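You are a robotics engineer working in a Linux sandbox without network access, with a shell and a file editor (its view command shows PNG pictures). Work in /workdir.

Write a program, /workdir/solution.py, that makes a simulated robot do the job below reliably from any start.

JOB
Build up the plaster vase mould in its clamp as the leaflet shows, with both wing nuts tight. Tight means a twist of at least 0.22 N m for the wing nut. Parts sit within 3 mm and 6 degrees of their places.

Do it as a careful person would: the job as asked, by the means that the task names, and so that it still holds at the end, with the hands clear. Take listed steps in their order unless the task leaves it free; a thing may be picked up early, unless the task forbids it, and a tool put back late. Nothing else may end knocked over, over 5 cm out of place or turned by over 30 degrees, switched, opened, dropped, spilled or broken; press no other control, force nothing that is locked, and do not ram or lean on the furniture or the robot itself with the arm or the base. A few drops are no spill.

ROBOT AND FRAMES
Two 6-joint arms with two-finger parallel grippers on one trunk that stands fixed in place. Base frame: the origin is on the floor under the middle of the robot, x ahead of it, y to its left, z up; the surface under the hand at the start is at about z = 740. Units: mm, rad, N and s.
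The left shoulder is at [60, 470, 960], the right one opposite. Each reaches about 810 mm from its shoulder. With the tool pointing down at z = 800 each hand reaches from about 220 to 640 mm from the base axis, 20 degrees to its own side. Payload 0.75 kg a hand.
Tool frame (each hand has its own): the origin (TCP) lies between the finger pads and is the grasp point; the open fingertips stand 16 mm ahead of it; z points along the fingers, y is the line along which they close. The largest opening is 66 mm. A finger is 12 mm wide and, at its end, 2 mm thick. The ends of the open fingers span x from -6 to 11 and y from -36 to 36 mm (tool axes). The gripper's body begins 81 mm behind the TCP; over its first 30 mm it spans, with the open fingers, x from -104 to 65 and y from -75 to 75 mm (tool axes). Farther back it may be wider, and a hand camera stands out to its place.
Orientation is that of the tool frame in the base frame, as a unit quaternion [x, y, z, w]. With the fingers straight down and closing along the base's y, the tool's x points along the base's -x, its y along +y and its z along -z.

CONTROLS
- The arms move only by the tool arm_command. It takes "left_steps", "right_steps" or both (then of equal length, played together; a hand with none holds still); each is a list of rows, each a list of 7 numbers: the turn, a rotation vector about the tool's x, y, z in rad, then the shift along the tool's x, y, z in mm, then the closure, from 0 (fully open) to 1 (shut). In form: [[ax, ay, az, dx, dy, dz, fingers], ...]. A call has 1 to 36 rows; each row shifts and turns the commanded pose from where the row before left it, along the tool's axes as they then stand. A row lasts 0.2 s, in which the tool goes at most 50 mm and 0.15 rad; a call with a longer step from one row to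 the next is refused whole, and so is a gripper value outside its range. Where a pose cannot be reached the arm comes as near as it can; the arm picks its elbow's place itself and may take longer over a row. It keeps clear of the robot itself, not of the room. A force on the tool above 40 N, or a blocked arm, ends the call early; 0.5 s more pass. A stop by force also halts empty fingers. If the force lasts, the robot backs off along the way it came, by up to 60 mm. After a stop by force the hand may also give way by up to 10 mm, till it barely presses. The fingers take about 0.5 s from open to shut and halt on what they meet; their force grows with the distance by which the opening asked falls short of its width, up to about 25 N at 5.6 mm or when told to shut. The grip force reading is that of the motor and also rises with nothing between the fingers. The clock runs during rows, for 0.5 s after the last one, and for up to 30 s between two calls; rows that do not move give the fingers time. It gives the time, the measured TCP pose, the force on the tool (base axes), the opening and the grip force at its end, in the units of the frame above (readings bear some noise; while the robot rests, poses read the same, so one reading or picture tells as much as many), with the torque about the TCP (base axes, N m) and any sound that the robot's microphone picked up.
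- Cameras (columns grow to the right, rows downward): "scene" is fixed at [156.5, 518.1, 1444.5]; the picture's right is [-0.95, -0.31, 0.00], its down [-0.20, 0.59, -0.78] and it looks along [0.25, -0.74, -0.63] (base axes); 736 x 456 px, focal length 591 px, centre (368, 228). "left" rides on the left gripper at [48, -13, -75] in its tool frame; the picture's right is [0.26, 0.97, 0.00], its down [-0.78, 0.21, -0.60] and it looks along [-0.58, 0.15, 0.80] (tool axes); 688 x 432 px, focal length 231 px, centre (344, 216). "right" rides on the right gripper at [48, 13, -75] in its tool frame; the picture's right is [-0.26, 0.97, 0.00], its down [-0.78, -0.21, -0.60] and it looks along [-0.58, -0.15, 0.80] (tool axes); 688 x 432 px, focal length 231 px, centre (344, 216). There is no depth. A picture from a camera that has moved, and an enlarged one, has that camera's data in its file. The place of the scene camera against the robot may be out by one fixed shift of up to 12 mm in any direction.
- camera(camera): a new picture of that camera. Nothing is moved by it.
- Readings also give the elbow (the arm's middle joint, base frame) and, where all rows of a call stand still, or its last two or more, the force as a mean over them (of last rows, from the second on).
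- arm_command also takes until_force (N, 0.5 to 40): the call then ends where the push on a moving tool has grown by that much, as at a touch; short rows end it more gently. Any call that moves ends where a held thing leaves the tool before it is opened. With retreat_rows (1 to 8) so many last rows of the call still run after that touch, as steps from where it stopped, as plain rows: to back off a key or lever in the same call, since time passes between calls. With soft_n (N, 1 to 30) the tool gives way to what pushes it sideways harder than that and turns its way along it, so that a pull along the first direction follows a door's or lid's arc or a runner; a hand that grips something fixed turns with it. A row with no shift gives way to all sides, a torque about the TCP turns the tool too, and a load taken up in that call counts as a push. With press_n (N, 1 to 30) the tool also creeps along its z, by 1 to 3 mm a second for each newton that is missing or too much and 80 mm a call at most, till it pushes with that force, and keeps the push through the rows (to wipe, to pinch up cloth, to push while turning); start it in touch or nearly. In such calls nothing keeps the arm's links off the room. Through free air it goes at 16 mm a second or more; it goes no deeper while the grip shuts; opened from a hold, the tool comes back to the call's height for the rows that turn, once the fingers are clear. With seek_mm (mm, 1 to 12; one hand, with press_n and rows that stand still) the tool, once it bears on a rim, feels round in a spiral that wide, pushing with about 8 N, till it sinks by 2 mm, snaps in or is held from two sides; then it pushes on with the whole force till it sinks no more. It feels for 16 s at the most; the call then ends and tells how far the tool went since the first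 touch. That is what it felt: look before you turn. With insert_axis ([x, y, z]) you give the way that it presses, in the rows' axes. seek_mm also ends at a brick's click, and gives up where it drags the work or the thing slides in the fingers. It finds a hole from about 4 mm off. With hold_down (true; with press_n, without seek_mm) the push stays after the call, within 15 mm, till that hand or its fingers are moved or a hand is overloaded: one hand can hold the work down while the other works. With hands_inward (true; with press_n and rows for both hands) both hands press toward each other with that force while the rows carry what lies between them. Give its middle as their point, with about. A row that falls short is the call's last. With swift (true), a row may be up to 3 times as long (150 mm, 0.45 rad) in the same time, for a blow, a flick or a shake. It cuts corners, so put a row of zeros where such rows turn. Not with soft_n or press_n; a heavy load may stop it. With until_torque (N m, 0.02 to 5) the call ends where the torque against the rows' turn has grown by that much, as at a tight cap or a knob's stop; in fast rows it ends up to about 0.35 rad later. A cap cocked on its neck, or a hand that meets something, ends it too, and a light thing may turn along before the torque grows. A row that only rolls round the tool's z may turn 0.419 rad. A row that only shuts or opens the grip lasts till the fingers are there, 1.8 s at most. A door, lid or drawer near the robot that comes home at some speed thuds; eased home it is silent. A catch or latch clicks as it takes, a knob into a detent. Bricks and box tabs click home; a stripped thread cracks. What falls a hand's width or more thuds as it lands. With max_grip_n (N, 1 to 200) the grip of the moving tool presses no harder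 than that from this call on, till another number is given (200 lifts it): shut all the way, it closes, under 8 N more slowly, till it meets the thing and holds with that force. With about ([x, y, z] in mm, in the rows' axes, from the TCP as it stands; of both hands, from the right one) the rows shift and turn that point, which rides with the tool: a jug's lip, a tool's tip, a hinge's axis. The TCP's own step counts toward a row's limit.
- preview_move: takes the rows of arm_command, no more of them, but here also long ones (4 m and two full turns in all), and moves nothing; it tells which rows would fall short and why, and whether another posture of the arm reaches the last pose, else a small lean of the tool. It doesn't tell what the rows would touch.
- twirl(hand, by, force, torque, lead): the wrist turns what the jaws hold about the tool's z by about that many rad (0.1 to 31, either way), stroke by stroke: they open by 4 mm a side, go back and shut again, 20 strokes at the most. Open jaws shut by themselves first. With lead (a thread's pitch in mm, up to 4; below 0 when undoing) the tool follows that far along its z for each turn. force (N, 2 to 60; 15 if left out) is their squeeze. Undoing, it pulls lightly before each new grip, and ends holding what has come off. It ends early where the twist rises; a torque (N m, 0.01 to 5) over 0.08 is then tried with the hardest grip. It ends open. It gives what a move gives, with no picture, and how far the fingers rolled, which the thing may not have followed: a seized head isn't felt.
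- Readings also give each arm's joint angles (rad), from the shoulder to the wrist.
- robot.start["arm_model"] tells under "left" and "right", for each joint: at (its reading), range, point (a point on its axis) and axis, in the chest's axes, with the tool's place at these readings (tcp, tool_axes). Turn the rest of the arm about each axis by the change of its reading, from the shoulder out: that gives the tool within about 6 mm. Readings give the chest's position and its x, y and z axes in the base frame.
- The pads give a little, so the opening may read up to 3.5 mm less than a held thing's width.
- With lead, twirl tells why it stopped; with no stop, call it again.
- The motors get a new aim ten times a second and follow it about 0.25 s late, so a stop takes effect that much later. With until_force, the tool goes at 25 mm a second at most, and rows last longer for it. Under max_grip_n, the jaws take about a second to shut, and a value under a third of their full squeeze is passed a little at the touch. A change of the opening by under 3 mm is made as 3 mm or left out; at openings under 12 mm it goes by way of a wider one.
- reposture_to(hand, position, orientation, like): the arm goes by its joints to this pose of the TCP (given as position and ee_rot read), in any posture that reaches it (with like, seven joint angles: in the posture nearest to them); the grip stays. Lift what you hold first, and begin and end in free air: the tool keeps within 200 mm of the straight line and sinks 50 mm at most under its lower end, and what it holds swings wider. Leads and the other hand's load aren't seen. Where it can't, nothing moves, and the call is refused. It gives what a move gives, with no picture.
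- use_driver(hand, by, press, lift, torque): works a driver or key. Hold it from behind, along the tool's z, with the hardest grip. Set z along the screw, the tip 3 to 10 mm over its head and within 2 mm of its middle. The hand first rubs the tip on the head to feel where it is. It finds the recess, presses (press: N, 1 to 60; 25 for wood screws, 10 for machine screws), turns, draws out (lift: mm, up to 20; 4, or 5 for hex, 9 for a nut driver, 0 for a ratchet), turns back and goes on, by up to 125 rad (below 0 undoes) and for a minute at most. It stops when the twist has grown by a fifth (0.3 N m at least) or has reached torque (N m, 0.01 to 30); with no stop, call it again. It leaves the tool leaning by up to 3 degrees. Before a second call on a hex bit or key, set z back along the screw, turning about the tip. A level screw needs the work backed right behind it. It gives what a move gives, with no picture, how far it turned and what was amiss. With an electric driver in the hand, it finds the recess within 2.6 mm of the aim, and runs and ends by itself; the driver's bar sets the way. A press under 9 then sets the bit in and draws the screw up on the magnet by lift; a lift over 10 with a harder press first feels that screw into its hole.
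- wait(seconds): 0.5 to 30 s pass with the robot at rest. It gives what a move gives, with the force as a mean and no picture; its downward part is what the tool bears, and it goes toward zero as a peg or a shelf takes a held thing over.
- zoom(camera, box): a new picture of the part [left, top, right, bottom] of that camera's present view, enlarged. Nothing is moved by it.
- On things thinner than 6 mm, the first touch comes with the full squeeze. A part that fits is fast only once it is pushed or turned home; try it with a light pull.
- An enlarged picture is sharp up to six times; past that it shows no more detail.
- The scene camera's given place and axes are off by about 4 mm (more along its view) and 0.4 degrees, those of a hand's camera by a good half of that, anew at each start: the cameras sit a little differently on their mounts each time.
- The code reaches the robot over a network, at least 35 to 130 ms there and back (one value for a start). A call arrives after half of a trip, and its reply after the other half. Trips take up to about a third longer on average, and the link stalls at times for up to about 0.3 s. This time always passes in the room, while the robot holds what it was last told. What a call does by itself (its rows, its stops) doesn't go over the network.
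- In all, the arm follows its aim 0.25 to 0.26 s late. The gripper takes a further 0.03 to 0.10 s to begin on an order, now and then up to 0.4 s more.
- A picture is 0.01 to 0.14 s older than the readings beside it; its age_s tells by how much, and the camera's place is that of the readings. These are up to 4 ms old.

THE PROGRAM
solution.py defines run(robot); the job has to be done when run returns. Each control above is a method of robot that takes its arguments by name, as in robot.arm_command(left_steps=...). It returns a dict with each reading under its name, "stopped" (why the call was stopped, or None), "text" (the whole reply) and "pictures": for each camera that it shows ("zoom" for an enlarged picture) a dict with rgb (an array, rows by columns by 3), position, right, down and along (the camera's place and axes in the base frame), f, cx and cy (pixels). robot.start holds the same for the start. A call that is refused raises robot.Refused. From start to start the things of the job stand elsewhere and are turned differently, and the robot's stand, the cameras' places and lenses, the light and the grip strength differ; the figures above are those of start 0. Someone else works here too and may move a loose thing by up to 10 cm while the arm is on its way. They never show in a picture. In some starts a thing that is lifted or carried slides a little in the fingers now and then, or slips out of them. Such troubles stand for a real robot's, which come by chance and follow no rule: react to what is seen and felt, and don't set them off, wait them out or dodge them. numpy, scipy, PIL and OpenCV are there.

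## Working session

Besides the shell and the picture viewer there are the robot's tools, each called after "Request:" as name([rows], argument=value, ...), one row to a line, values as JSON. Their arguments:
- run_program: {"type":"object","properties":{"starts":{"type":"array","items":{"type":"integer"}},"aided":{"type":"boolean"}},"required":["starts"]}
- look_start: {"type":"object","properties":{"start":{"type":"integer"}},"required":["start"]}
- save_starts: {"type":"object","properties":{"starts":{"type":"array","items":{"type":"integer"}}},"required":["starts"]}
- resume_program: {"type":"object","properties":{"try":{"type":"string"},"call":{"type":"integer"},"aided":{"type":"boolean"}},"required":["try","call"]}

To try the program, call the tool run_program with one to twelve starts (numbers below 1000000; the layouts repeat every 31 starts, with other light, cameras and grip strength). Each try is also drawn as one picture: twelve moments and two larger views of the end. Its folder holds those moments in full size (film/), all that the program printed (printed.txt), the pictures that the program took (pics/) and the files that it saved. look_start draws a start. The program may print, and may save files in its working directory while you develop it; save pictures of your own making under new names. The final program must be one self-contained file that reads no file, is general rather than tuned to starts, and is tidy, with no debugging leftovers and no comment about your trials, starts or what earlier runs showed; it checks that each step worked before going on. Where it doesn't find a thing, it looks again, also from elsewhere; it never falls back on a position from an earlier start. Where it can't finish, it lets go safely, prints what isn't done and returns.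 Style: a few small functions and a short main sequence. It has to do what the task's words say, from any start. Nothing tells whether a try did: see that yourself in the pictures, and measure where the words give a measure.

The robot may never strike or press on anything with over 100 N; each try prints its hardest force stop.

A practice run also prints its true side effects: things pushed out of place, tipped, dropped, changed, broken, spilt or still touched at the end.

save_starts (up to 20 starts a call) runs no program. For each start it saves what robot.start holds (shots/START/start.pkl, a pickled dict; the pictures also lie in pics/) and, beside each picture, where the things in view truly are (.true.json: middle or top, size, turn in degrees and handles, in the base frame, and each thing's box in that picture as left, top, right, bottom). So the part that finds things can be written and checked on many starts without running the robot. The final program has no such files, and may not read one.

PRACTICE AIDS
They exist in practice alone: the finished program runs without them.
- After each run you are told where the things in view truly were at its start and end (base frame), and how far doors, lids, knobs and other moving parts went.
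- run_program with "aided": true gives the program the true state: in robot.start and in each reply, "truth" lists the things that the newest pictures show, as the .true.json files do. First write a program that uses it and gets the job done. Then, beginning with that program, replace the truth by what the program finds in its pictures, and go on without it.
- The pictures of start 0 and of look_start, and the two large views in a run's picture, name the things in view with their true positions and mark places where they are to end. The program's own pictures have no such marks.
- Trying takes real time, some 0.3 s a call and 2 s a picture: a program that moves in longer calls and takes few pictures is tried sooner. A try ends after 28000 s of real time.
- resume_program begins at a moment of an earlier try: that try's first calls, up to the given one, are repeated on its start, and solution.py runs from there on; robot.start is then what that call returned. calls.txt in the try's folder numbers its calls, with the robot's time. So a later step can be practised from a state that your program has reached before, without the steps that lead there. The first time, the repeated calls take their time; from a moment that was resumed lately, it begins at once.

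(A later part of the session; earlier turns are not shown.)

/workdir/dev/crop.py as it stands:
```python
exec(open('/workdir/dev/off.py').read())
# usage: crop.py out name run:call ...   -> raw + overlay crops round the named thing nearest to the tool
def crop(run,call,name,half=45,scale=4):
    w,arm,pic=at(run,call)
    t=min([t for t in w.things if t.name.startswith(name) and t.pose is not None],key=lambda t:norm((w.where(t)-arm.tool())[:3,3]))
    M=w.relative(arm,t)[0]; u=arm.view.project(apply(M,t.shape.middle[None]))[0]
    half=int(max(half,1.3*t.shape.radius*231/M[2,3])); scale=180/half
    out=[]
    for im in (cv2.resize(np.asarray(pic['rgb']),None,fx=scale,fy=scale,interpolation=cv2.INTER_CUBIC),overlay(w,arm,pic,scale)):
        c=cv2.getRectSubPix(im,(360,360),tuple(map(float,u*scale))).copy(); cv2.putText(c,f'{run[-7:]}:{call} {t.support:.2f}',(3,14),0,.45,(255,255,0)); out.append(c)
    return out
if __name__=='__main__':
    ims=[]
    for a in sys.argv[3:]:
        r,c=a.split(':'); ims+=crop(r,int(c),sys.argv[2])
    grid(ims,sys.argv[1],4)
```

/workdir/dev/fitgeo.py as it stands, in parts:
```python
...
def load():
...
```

```bash
cd /workdir; export OMP_NUM_THREADS=1 OPENBLAS_NUM_THREADS=1; python3 - <<'E'
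import pickle,json
for c in (143,144,149,154,161,163,171,182):
    s,p,t=pickle.load(open(f'runs/022_start9/ov/{c}.pic','rb'))
    print(c,[(x['name'][-6:],x['centre'],x['yaw'],x['tilt'],x['foot_top_z']) for x in t if 'band' in x['name'] or 'half' in x['name'] or 'foot p' in x['name']])
E
python3 dev/crop.py pics/a.png band 022_start9:143 022_start9:149 022_start9:156 022_start9:161 022_start9:168 022_start9:171
```

```text
143 [(' piece', [441.0, 19.0, 772.0], 90.0, 0, [758.0, 787.0]), ('d half', [423.0, 20.0, 816.0], 89.0, 0, [776.0, 856.0]), ('d half', [459.0, 19.0, 816.0], -90.0, 0, [776.0, 856.0]), ('d band', [436.0, 20.0, 851.0], -89.0, 19, [824.0, 878.0])]
144 [(' piece', [441.0, 19.0, 772.0], 90.0, 0, [758.0, 787.0]), ('d half', [423.0, 20.0, 816.0], 89.0, 0, [776.0, 856.0]), ('d half', [459.0, 19.0, 816.0], -90.0, 0, [776.0, 856.0]), ('d band', [436.0, 20.0, 851.0], -89.0, 19, [823.0, 878.0])]
149 [(' piece', [441.0, 19.0, 772.0], 90.0, 0, [758.0, 787.0]), ('d half', [423.0, 20.0, 816.0], 89.0, 0, [776.0, 856.0]), ('d half', [459.0, 19.0, 816.0], -90.0, 0, [776.0, 856.0]), ('d band', [434.0, 20.0, 846.0], -91.0, 26, [812.0, 880.0])]
154 [(' piece', [441.0, 19.0, 772.0], 90.0, 0, [758.0, 787.0]), ('d half', [423.0, 20.0, 816.0], 89.0, 0, [776.0, 856.0]), ('d half', [459.0, 19.0, 816.0], -90.0, 0, [776.0, 856.0]), ('d band', [434.0, 20.0, 846.0], -91.0, 26, [812.0, 880.0])]
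161 [(' piece', [441.0, 19.0, 772.0], 90.0, 0, [758.0, 787.0]), ('d half', [422.0, 20.0, 816.0], 89.0, 0, [776.0, 856.0]), ('d half', [460.0, 20.0, 816.0], -91.0, 0, [776.0, 856.0]), ('d band', [434.0, 21.0, 869.0], -91.0, 25, [835.0, 903.0])]
163 [(' piece', [441.0, 19.0, 772.0], 90.0, 0, [758.0, 787.0]), ('d half', [422.0, 20.0, 816.0], 89.0, 0, [776.0, 856.0]), ('d half', [460.0, 20.0, 816.0], -91.0, 0, [776.0, 856.0]), ('d band', [442.0, 18.0, 892.0], -90.0, 7, [875.0, 909.0])]
171 [(' piece', [441.0, 19.0, 772.0], 90.0, 0, [758.0, 787.0]), ('d half', [423.0, 18.0, 816.0], 90.0, 0, [776.0, 856.0]), ('d half', [460.0, 19.0, 816.0], -90.0, 0, [776.0, 856.0]), ('d band', [441.0, 18.0, 838.0], -89.0, 4, [824.0, 852.0])]
182 [(' piece', [441.0, 19.0, 772.0], 90.0, 0, [758.0, 787.0]), ('d half', [424.0, 18.0, 816.0], 90.0, 0, [776.0, 856.0]), ('d half', [460.0, 19.0, 816.0], -90.0, 0, [776.0, 856.0]), ('d band', [441.0, 19.0, 839.0], -90.0, 5, [825.0, 853.0])]
```

View /workdir/pics/a.png

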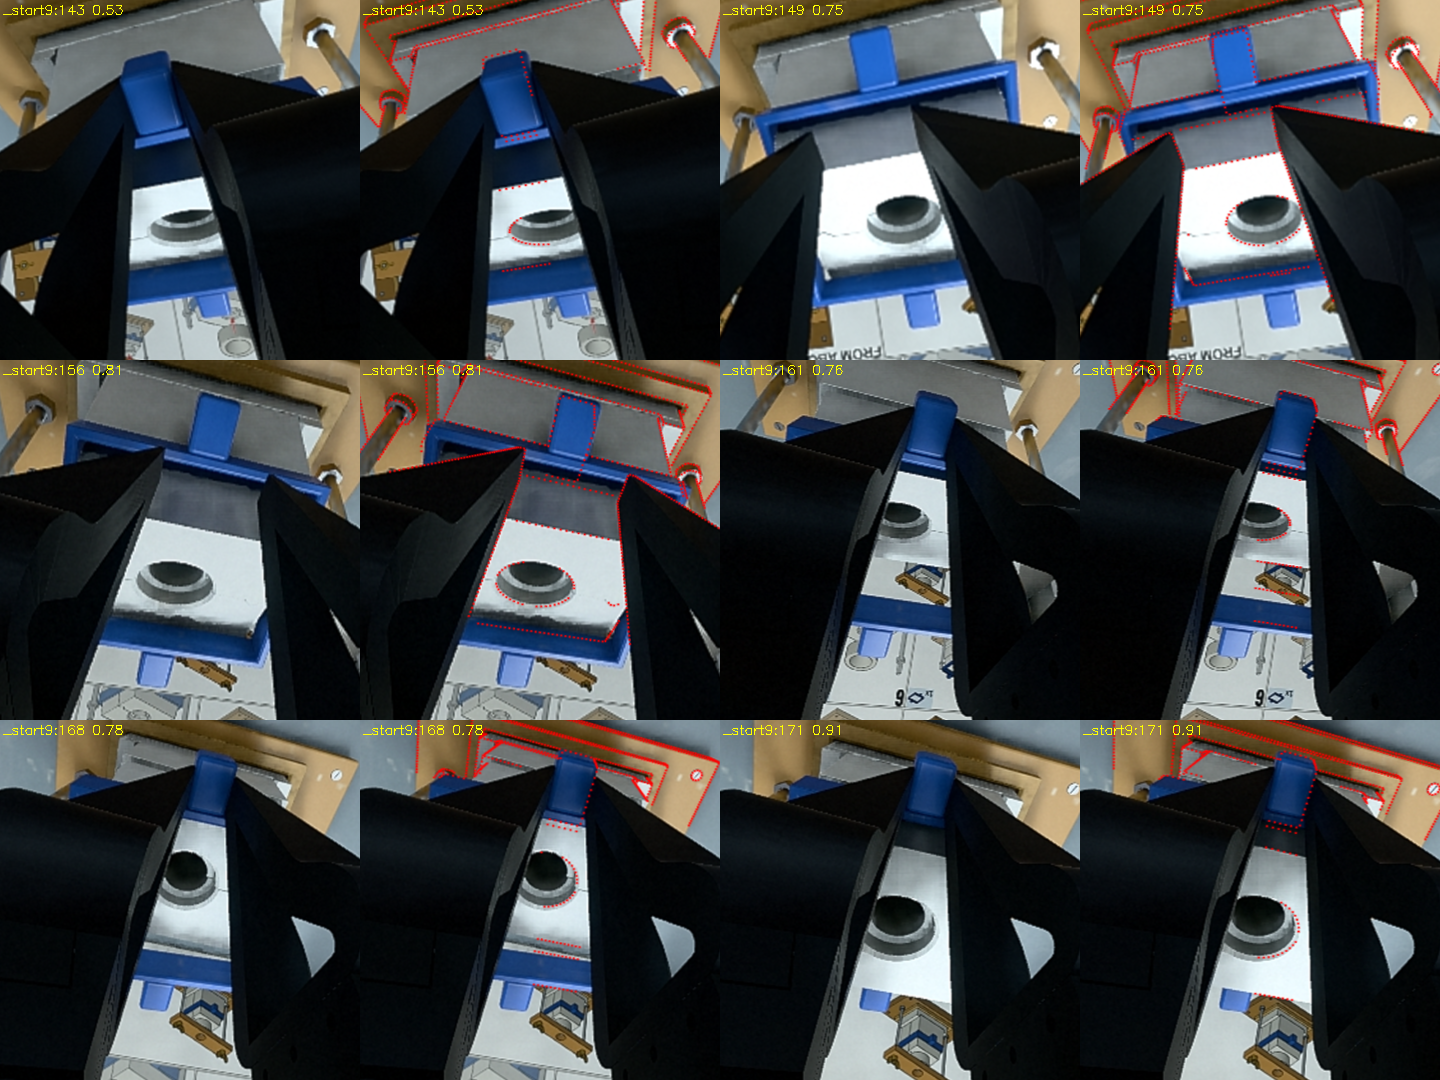

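```bash
cd /workdir; sed -n '/353 BRING/,/^392/p' runs/022_start4/log.txt | cut -c1-200; echo ....; sed -n '/557 BRING/,/^590/p' runs/022_start4/log.txt | cut -c1-200
```

```text
353 BRING wing nut t871
353   plan left air give w11 lean 45 t871
353 PICK left wing nut w11 lean 21 tw 0 at [-76.9 151.5   7.4  88.2  19.3  19.4] t871
355   travel [ 1.4  0.7 -5.5 -0.8  2.  -0.5]
357   travel [ 4.7 -0.1  8.2 -0.7 -0.4  0.3]
358 look l cl89 fo91 wi95 dtool [ 3.4 -1.4 -1.5 -0.1 -0.2 -0.3] 
359   move  miss [ 1.4 -1.1  3.6 -0.4 -0.3  0.1] F [-4.8 10.5  1.3]
360 look l cl89 wi94 dtool [-0.8  0.4  0.7 -0.1 -0.3 -0.1] 
361   move  miss [ 0.7  1.   1.7  0.1  0.1 -0.1] F [-4.2 11.5  1.6]
361   trim True [ 0.7  1.   1.7  0.1  0.1 -0.1]
362   move  miss [ 1.5 -1.1  0.2 -0.   0.  -0.1] F [-6.  11.2  2.4]
363   grip 0 -> 10.7 32.8N
364   move  miss [ 0.3 -1.8  5.3 -0.8 -0.5 -0.3] F [-0.7  0.8 -3.6]
365 look l cl90 wi100 dtool [-0.3  0.2 -0.6  0.  -0.3 -0. ] dheld[ -0.5   2.1  -0.5  -0.8   1.8 -10.1]
365   pick in hand vs plan [ -2.1   2.2   0.4  -0.7   1.7 -10.1]
365   plan left air give w11 lean 45 t907
367   travel [-0.9  0.1 -6.5  0.8  0.5 -0.2]
368 look l cl98 ba98 ba95 fo75 mo75 wi100 dtool [0.6 0.3 0.9 0.2 0.4 0.9] dheld[ 0.3 -1.3 -0.1  0.1 -0.6 -1.1]
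368   plan right goal final w38 lean 11 t933
368 PICK right wing nut w38 lean 33 tw 0 at [ 27.7 121.5 204.5  24.2 -40.2 -62.9] t933
370   travel [ 2.3  0.1  5.5  0.6 -0.9 -0.1]
371 look r cl97 ba99 mo100 wi80 wi99 dtool [-0.1 -0.2 -0.3  0.1  0.   0.2] 
372   move  miss [ 1.  -0.6  0.2  0.   0.1 -0.2] F [0.5 1.6 3.9]
373 look r cl97 ba98 mo100 wi80 wi94 dtool [ 0.1 -0.2 -0.1  0.  -0.  -0. ] 
374   move  miss [-0.2  0.4  0.8  0.4 -0.1  0.2] F [-2.3 -3.5  0.7]
374   trim True [-0.2  0.4  0.8  0.4 -0.1  0.2]
375   move  miss [ 0.4  0.9  1.5  0.2 -0.2  0.2] F [-4.8 -6.7 -0.1]
376   grip 0 -> 37.2 32.4N
377   grip 20.5 -> 20.6 0.1N
378   move  miss [-0.8 -6.4 14.9 -2.  -0.   0.7] F [ -0.9   5.1 -12.8]
379 STOPPED arm_command stopped in row 7 (left hand): the force on the tool passed its limit at 40 N (the readings are from after the stop) (hand on the other arm); the commanded pose is now the measu
379 TROUBLE the left arm was stopped: stopped in row 7 (left hand): the force on the tool passed its limit at 40 N (the readings are from after the stop) (hand on the other arm); the commanded pose is
379   plan right table final w38 lean 12 t988
379 SET_DOWN  t988
380   travel [ -1.8 -14.6 -22.1  -4.2   0.2   2.3]
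381 look r cl91 ba84 fo76 mo100 wi94 dtool [-1.7 -0.3  1.7 -0.2 -0.4 -0.1] dheld[-0.6  0.3 -1.3 -0.7 -0.4 -0.7]
382   move  miss [-0.3  0.5  0.5  0.2 -0.1  0.2] F [-0.1  0.5  2.5]
382   trim True [-0.3  0.5  0.5  0.2 -0.1  0.2]
383   follow [-120.1  118.5   -1.6   -0.     0.2  -30. ] F [0.4 0.6 2.8]
383   move touch miss [ 0.1  0.6 -0.4  0.3 -0.1  0.2] F [0.4 0.6 2.8]
384   grip 49.2 -> 49.1 0.0N
385   move  miss [ 0.7  2.   1.6  0.3 -0.2  0.1] F [ 0.3 -1.8 -5.2]
386 look r cl94 fo83 mo97 wi95 dtool [-0.1 -0.2  0.3 -0.1 -0.1 -0. ] 
386   release ba[  0.9  -1.  138.3  -0.2   0.   -0. ] ba[-0.2 -0.9 79.8  0.4  0.2 -0.3] fo[ -1.1   0.8  18.4   0.2   0.6 179.9] mo[-0.  -0.3 36.   0.  -0.4 -0.3] mo[  0.5  -1.5  36.9  -1.1   0.2 179.8
386   plan right goal final w38 lean 0 t1011
386 PICK right wing nut w38 lean 2 tw 0 at [-119.8  118.7   -1.     1.9    1.3  -29.7] t1011
388   travel [ 2.  -3.4  3.3  0.7  0.5  0. ]
390   travel [-1.4 -1.9 -2.  -0.6  0.2  0.3]
391 look r cl96 fo100 wi93 dtool [-3.1 -1.4 -2.  -0.  -1.1  0.1] 
392   move  miss [-0.  -0.1  0.6  0.1  0.  -0.2] F [2. 2. 3.]
....
557 BRING wing nut t1454
557   plan left air give w11 lean 48 t1454
557 PICK left wing nut w11 lean 20 tw 0 at [139.9  48.8   8.3  56.6  86.5  86.4] t1454
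559   travel [ 3.3  1.9 -6.5 -1.4  1.6 -0.1]
561   travel [ 3.8  0.1 10.6 -1.  -1.1  0.3]
562 look l cl82 fo92 mo100 wi98 dtool [-2.3  0.2  2.8  0.9 -0.   0.4] 
563   move  miss [ 2.7 -2.2  5.8 -0.5 -0.7  0. ] F [-5.8  6.7  2.8]
564 look l cl79 fo91 wi93 dtool [ 0.1 -0.2  0.2  0.   0.  -0. ] 
565   move  miss [ 0.7 -0.5  2.5 -0.2 -0.2 -0.3] F [-5.2  5.9  2.1]
565   trim True [ 0.7 -0.5  2.5 -0.2 -0.2 -0.3]
566   move  miss [ 0.1 -0.4  0.5 -0.  -0.3 -0.2] F [-4.2  6.1  2.3]
567   grip 0 -> 11.1 32.8N
568 STOPPED arm_command stopped in row 6 (left hand): the held thing left the tool; the commanded pose is now the measured one
568 TROUBLE the left arm was stopped: stopped in row 6 (left hand): the held thing left the tool; the commanded pose is now the measured one
569   grip 66 -> 66.0 0.1N
570   move  miss [ -2.2   0.7 -11.    1.1   1.4   0.2] F [-0.6  1.5 -4.3]
570 SURVEY  t1491
572   travel [ 2.1 -4.6 -5.4  1.2  1.7 -0.3]
574   travel [-2.1 -1.3 16.8  1.2 -1.4  0.1]
575 look r cl89 ba93 ba99 fo70 mo73 wi92 dtool [-1.2 -0.2  0.6 -0.3  0.  -0.2] 
576   travel [-1.1  0.8  0.3  0.4  0.1 -0.1]
577 look r cl99 dtool [ 0.1 -0.4 -0.4  0.1 -0.  -0.2] 
578   travel [ 0.4  0.4  6.   0.8 -0.9  0. ]
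579 look r cl95 ba98 ba98 fo93 mo96 wi98 dtool [ 0.6  0.7  0.  -0.2  0.   0.3] 
580   travel [-0.6 -1.3 -0.5 -0.7  0.3 -0. ]
581 look r cl94 ba100 ba100 fo100 wi92 dtool [ 0.4 -0.  -0.1  0.1  0.   0. ] 
582   travel [ 0.9  0.7 -2.3  0.1  1.4 -0. ]
584   travel [-0.2 -0.6 16.1 -1.5 -1.  -0.1]
585 look l cl95 ba97 ba68 fo88 mo80 wi87 dtool [-0.2  0.2 -0.7  0.1  0.4  0.1] 
586   travel [-0.5 -0.1 -1.1 -0.1 -0.1  0.2]
587 look l cl97 ba94 ba73 fo95 mo72 dtool [-0.6  0.5 -0.1 -0.  -0.1  0.1] 
588   travel [ 0.1 -0.2  6.5 -0.5 -0.4  0.2]
589 look l cl98 ba98 dtool [ 0.1  0.4 -0.4 -0.1 -0.1  0. ] 
590   travel [ 0.8  0.9 -1.9  0.1 -0.2 -0.2]
```

```bash
cd /workdir; sed -n '/ 21 BRING/,$p' runs/022_start15/log.txt | cut -c1-200 | grep -v "^ *File\|^    "
```

```text
 21 BRING foot piece t86
 21   plan right table final w36 lean 6 t89
 21 PICK right foot piece w36 lean 7 tw 0 at [-170.5  -46.4    0.    -0.    -0.  -114.8] t89
 22   travel [ 1.3 -3.4 -2.4  0.6  1.4 -0.1]
 24   travel [ 6.2  1.1 13.8  0.6 -1.6 -0.3]
 25 look r cl91 ba100 ba94 fo76 dtool [-0.8 -1.   0.9  0.6 -0.3 -0.2] 
 26   move  miss [ 1.5  1.   4.4  0.2 -0.9  0.1] F [-1.6  0.4  2.2]
 27 look r cl92 ba100 ba99 fo80 dtool [-0.   0.1 -0.1  0.1 -0.  -0. ] 
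 28   move  miss [ 0.4 -1.   2.1 -0.1  0.4 -0.1] F [2.9 1.3 2.9]
 28   trim True [ 0.4 -1.   2.1 -0.1  0.4 -0.1]
 29   move  miss [ 2.3  0.4  0.3  0.2 -0.2 -0.1] F [-9.7 -5.4  3.1]
 30   grip 0 -> 35.2 33.0N
 31   move  miss [ 3.6  2.7 11.7  0.7 -1.1 -0.1] F [-1.9 -1.  -6.1]
 32 look r cl92 ba97 ba82 fo81 dtool [ 0.   0.   0.2  0.1 -0.1 -0. ] dheld[-1.9 -0.9  0.1 -0.4 -0.   0. ]
 32   pick in hand vs plan [-0.   0.5  0.5 -0.  -0.1 -0.1]
 32   plan right table final w36 lean 7 t129
 32 SET_DOWN  t129
 33   travel [-2.2 -3.  -4.4 -0.1  0.3 -0.1]
 34 look r cl90 fo80 dtool [-0.9 -0.1 -1.6  0.1  0.2  0.6] dheld[ 0.  -0.1  0.   0.  -0.1  0. ]
 35   move  miss [ 0.3 -0.6 -1.5 -0.2  0.6  0.1] F [2.  2.7 0.8]
 35   trim True [ 0.6 -0.6 -1.5 -0.2  0.6  0.1]
 36   follow [-194.     3.5    1.3   -0.1    0.   -30.4] F [-12.6  -6.1   5.5]
 36   move touch miss [-1.3 -0.9 -3.2  0.1  0.1  0.4] F [-12.6  -6.1   5.5]
 37   grip 47.2 -> 47.4 1.1N
 38   move  miss [ 0.5  2.3  3.   0.  -0.5  0.1] F [-2.  0. -5.]
 39 look r cl93 fo80 dtool [ 0.4 -0.5  1.  -0.   0.  -0.1] 
 39   release 
 39   plan right goal final w36 lean 35 t146
 39 PICK right foot piece w36 lean 35 tw 0 at [-196.     3.5   -0.1   -0.2    0.2  -30.6] t146
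 41   travel [-1.3 -5.  -5.  -0.7  0.2 -0.1]
 42 look r cl100 ba100 ba94 fo73 dtool [-0.1  2.8  0.2  0.7 -0.   0.3] 
 43   move  miss [ 0.3 -1.3 -2.3 -0.3  0.3  0.2] F [2.5 1.7 3.2]
 44 look r cl99 ba96 fo!25 dtool [-0.3  0.4 -0.4  0.1 -0.2 -0.1] 
 44   search foot piece 0.49
 44   locate foot piece True [-210.6  -24.2   -0.1    0.    -0.   149.7]
 44 TROUBLE the foot piece is not where it was
 44   plan right goal final w36 lean 35 t160
 44 PICK right foot piece w36 lean 35 tw 0 at [-210.6  -24.2   -0.1    0.    -0.   149.7] t160
 45   travel [ 0.6  1.6  3.1  0.2 -0.3  0.4]
 46 look r cl96 ba96 fo73 dtool [-0.3 -0.1  1.1 -0.1 -0.1 -0.1] 
 47   move  miss [-1.8 -1.  -1.8 -0.1  0.4 -0.1] F [2.  1.6 2.5]
 48 look r cl98 ba95 fo76 dtool [-0.2  0.2  0.1  0.1 -0.   0.1] 
 49   move  miss [ 0.  -0.1 -0.1 -0.2  0.1 -0.1] F [-2.2 -2.7  2.6]
 49   trim True [ 0.  -0.1 -0.1 -0.2  0.1 -0.1]
 50   move  miss [ 1.   0.4 -0.4 -0.  -0.  -0.2] F [-6.6 -5.4  4.7]
 51   grip 0 -> 35.0 33.2N
 52   move  miss [ 0.9  2.4  5.8  0.2 -0.6  0.6] F [ 4.6  3.3 -6.1]
 53 look r cl100 ba95 fo77 dtool [-0.1  0.2 -0.2 -0.   0.  -0.1] dheld[-0.4  0.2  0.  -2.  -0.4 -0.3]
 54   move  miss [ 0.1  0.2  1.9  0.1 -0.4 -0. ] F [ 7.1  6.9 -5.6]
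 54   pick in hand vs plan [-1.2  0.9 -0.4 -2.  -0.4 -0.5]
 54   plan right goal final w36 lean 36 t175
 54 INSERT  t175
 56   travel [1.4 1.3 0.2 0.4 0.  0.2]
 57 look r cl99 ba100 fo67 mo71 dtool [ 1.6 -0.1 -2.2 -0.3  0.4 -0. ] dheld[-0.1  0.   0.  -0.2 -0.  -0. ]
 58   move  miss [-1.1 -0.3 -0.1  0.1 -0.1 -0.1] F [ -8.  -11.7   0.8]
 59 look r cl98 fo68 mo67 dtool [-0.   0.3  0.1  0.1  0.1  0.1] dheld[-0.  -0.   0.1 -0.2  0.  -0. ]
 60   move  miss [-1.8 -0.5 -1.2 -0.2  0.1  0.3] F [ 0.2  0.8 -0.3]
 62   trim True [ 0.3 -0.6  1.7  0.2 -0.3 -0. ]
 63 look r cl91 fo66 mo63 dtool [ 0.2 -0.4 -0.5  0.   0.  -0. ] dheld[-0.  -0.   0.1 -0.2  0.   0. ]
 64   follow [   2.1   -0.1   25.9    0.7    0.2 -179.8] F [2.1 3.7 1.5]
 65   follow [   2.7   -0.6   22.1    1.3   -1.  -179.7] F [-4.3 -5.9  3.9]
 65   move touch miss [-0.6 -2.7 -6.1 -0.8  0.6 -0.3] F [-4.3 -5.9  3.9]
 66 look r cl95 fo65 mo60 dtool [ 0.2  0.6  0.2 -0.1  0.  -0.1] dheld[ 0.  -0.2 -0.  -0.4 -0.  -0. ]
 67   follow [   0.2    1.3   30.1    1.5   -0.2 -179.5] F [ 9.1 12.7 -6.8]
 67   move touch miss [ 1.6  1.9  3.9 -0.1 -0.1 -0.1] F [ 9.1 12.7 -6.8]
 68   move  miss [ 2.8  2.7  6.3 -0.1 -0.3 -0.3] F [-3.2 -4.9 -1.7]
 69 look r cl93 fo66 mo63 dtool [-0.2 -0.3 -0.2 -0.   0.   0. ] dheld[-0.   0.3 -0.   0.7  0.2 -0.2]
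 70   move  miss [ 1.3 -1.2 -4.6 -0.3 -0.  -0.1] F [ -7.1 -11.8   0.6]
 74   trim True [ 0.4  0.   0.7  0.2 -0.2  0.4]
 75 look r cl89 fo66 mo67 dtool [-0.  -0.1  0.  -0.  -0.   0. ] dheld[-0.1  0.   0.  -0.   0.1 -0. ]
 76   follow [  0.2  -0.8  26.9  -0.8   0.2 178.9] F [-0.2  0.   0.3]
 77   follow [   1.8   -1.1   21.2    0.7   -0.9 -179.9] F [-1.5  2.5  4. ]
 77   move touch miss [-1.1 -1.8 -5.2 -0.4  0.6 -0.1] F [-1.5  2.5  4. ]
 78 look r cl95 fo66 mo65 dtool [ 0.1  0.5  0.  -0.1  0.1  0. ] dheld[ 0.  -0.3  0.  -0.6  0.  -0. ]
 79   follow [  0.4  -0.1  20.9  -0.1   0.4 179.9] F [-2.3 -5.  -0.3]
 79   move touch miss [-0.1 -0.4  0.3 -0.1  0.2  0.1] F [-2.3 -5.  -0.3]
 79   trim True [-0.1 -0.4  0.3 -0.1  0.2  0.1]
 79   insert [  0.4  -0.1  20.9  -0.1   0.4 179.9]
 80   grip 47 -> 46.9 0.0N
 81   move  miss [-0.9 -0.1  0.7 -0.   0.4  0.1] F [ 1.2  2.8 -3.5]
 82 look r cl93 ba100 fo74 mo!46 dtool [-0.4 -1.1 -0.   0.1 -0.1 -0. ] 
 82   release fo[  -0.7    1.    19.2    0.3    0.4 -179.9]
 82   misfit foot piece [1.2 1.2 0.3]
 82 SAVED 82
 82 BRING mould half t221
 82   plan left goal final w28 lean 24 t222
 82 PICK left mould half w28 lean 25 tw -14 at [182.9 -42.1   0.4  -0.4   0.1 -26.9] t222
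 84   travel [ 3.3  2.4 -4.8 -0.1  2.3  0.4]
 86   travel [ 1.8  0.3 12.6 -0.5 -1.2 -0.2]
 87 look l cl98 ba100 fo85 mo90 mo96 co98 dtool [ 1.3 -0.8  1.1 -0.  -0.1  0.2] 
 88   move  miss [ 2.7  0.1  3.8 -0.6 -0.6  0.2] F [ 0.7 -1.4  2.9]
 89 look l cl96 ba100 fo85 mo89 mo92 co92 dtool [-0.2  0.2 -0.1  0.   0.   0.1] 
 90   move  miss [ 1.4  0.2  2.9 -0.1  0.   0.2] F [-0.2 -0.1  3.2]
 90   trim True [ 1.4  0.2  2.9 -0.1  0.   0.2]
 91   move  miss [-0.3 -0.4  0.2  0.   0.1  0.1] F [-6.7  4.1  4.6]
 92   grip 0 -> 30.4 32.8N
 93   move  miss [ 4.6 -3.1 10.7 -0.5 -1.4  0. ] F [ 0.3 -1.1 -7.5]
 94 look l cl94 ba100 fo96 mo98 mo60 dtool [ 0.1  0.4 -0.1 -0.1 -0.  -0. ] dheld[-0.7 -1.6 -0.3 -1.3  0.6  7.8]
 94   pick in hand vs plan [-1.3 -1.7 -0.1 -1.2  0.7  7.8]
 94   plan left goal final w28 lean 25 t263
 94 INSERT  t263
 96   travel [-3.  -3.9  1.8 -0.7 -0.1 -0.7]
 97 look l cl90 ba100 ba100 fo84 mo!43 dtool [-0.9 -0.   0.1 -0.   0.2 -0.1] dheld[ 0.  0.  0.  0. -0. -0.]
 98 look l cl89 ba100 ba100 fo80 mo83 dtool [-0.1  0.  -0.1  0.   0.  -0. ] dheld[ 28.5  -5.7   0.4  -3.8 -19.7   4.5]
 99   move  miss [10.5 -8.   4.6 -1.7 -1.9 -0.1] F [-0.7  2.  14.2]
100 look l cl90 ba100 fo99 mo!29 dtool [ 0.2  1.2 -0.5 -0.  -0.1  0.1] dheld[ 0. -0.  0. -0. -0. -0.]
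101 look l cl89 ba100 fo96 mo66 dtool [ 0.1 -0.1  0.1 -0.1 -0.1  0. ] dheld[ 6.8  3.   1.3  2.1 -5.2 -7.6]
102   move  miss [ 10.4 -12.3  -0.   -2.   -2.2   0.3] F [ 7.6 -6.  29.2]
103   trim False [  8.1 -10.3  -0.4  -1.8  -1.9   0.1]
104 look l cl88 ba99 fo81 mo!31 co100 dtool [ 0.2 -0.7  0.1  0.   0.1 -0.2] dheld[ 0.  0. -0.  0. -0. -0.]
105 look l cl87 ba100 fo81 mo91 co96 dtool [-0.2  0.1 -0.   0.1  0.1 -0. ] dheld[ 6.8 -1.1  4.3  0.4 -5.9 -5.6]
105   trim False [-1.9  8.  -6.3  4.2 -1.3  5.4]
106 look l cl91 ba100 fo85 mo91 co100 dtool [-0.1  0.1 -0.   0.   0.  -0. ] dheld[-0.   0.  -0.   0.  -0.  -0.1]
106   trim False [-2.2  8.3 -6.4  4.3 -1.3  5.5]
107 look l cl91 ba100 fo88 mo91 co100 dtool [-0.  0. -0.  0.  0. -0.] dheld[ 0.  0.  0.  0. -0.  0.]
108 STOPPED arm_command stopped in row 4 (left hand): the force on the tool passed its limit at 45 N (the readings are from after the stop); the commanded pose is now the measured one
108 TROUBLE the left arm was stopped: stopped in row 4 (left hand): the force on the tool passed its limit at 45 N (the readings are from after the stop); the commanded pose is now the measured one
108   plan left table final w28 lean 5 t309
108 SET_DOWN  t309
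108 TROUBLE found no clear way for the left arm
108   plan left table final w28 lean 5 t310
108 SET_DOWN  t310
108 TROUBLE found no clear way for the left arm
108   plan left table final w28 lean 5 t312
108 SET_DOWN  t312
108 TROUBLE found no clear way for the left arm
108   plan left table final w28 lean 5 t313
108 SET_DOWN  t313
108 TROUBLE found no clear way for the left arm
108   plan left table final w28 lean 5 t314
108 SET_DOWN  t314
108 TROUBLE found no clear way for the left arm
108 Traceback (most recent call last):
<run_path>.Trouble: found no clear way for the left arm
```

```bash
cd /workdir; export OMP_NUM_THREADS=1 OPENBLAS_NUM_THREADS=1; cat > dev/tr.py <<'E'
import pickle,sys,glob
# tr.py RUN name call... : truth of the named things
run,name=sys.argv[1:3]
calls=[int(c) for c in sys.argv[3:]] or sorted(int(f[-7:-4]) for f in glob.glob(f'/workdir/runs/{run}/ov/*.pic'))
last=None
for c in calls:
    s,p,t=pickle.load(open(f'/workdir/runs/{run}/ov/{c:03d}.pic','rb'))
    o=' | '.join('%s %s y%g t%g'%(x['name'][-4:],[int(v) for v in x['centre']],x['yaw'],x['tilt']) for x in t if any(n in x['name'] for n in name.split(',')))
    if o and o!=last: print(c,o); last=o
E
python3 dev/tr.py 022_start15 half,piece 87 89 94 97 98 100 101 104 105 107; python3 dev/tr.py 022_start4 nut 562 564 575 585 587 589; python3 dev/crop.py pics/a.png mould 022_start15:89 022_start15:94 022_start15:97 022_start15:98 022_start15:101 022_start15:105
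```

```text
87 iece [489, 19, 772] y90 t0 | half [516, 210, 780] y60 t0 | half [388, 188, 780] y-25 t0
94 iece [489, 19, 772] y90 t0 | half [516, 212, 800] y55 t0 | half [388, 188, 780] y-25 t0
97 iece [489, 19, 772] y90 t0 | half [512, 10, 842] y-85 t19 | half [388, 188, 780] y-25 t0
100 iece [489, 19, 772] y90 t0 | half [481, 40, 826] y-98 t6 | half [388, 188, 780] y-25 t0
104 iece [489, 19, 772] y90 t0 | half [471, 54, 826] y-95 t5 | half [388, 188, 780] y-25 t0
107 iece [489, 19, 772] y90 t0 | half [472, 54, 826] y-95 t5 | half [388, 188, 780] y-25 t0
562  nut [388, 119, 748] y-155 t90 |  nut [440, -112, 903] y174 t0
575  nut [393, 118, 748] y-157 t90 |  nut [440, -112, 903] y174 t0
```

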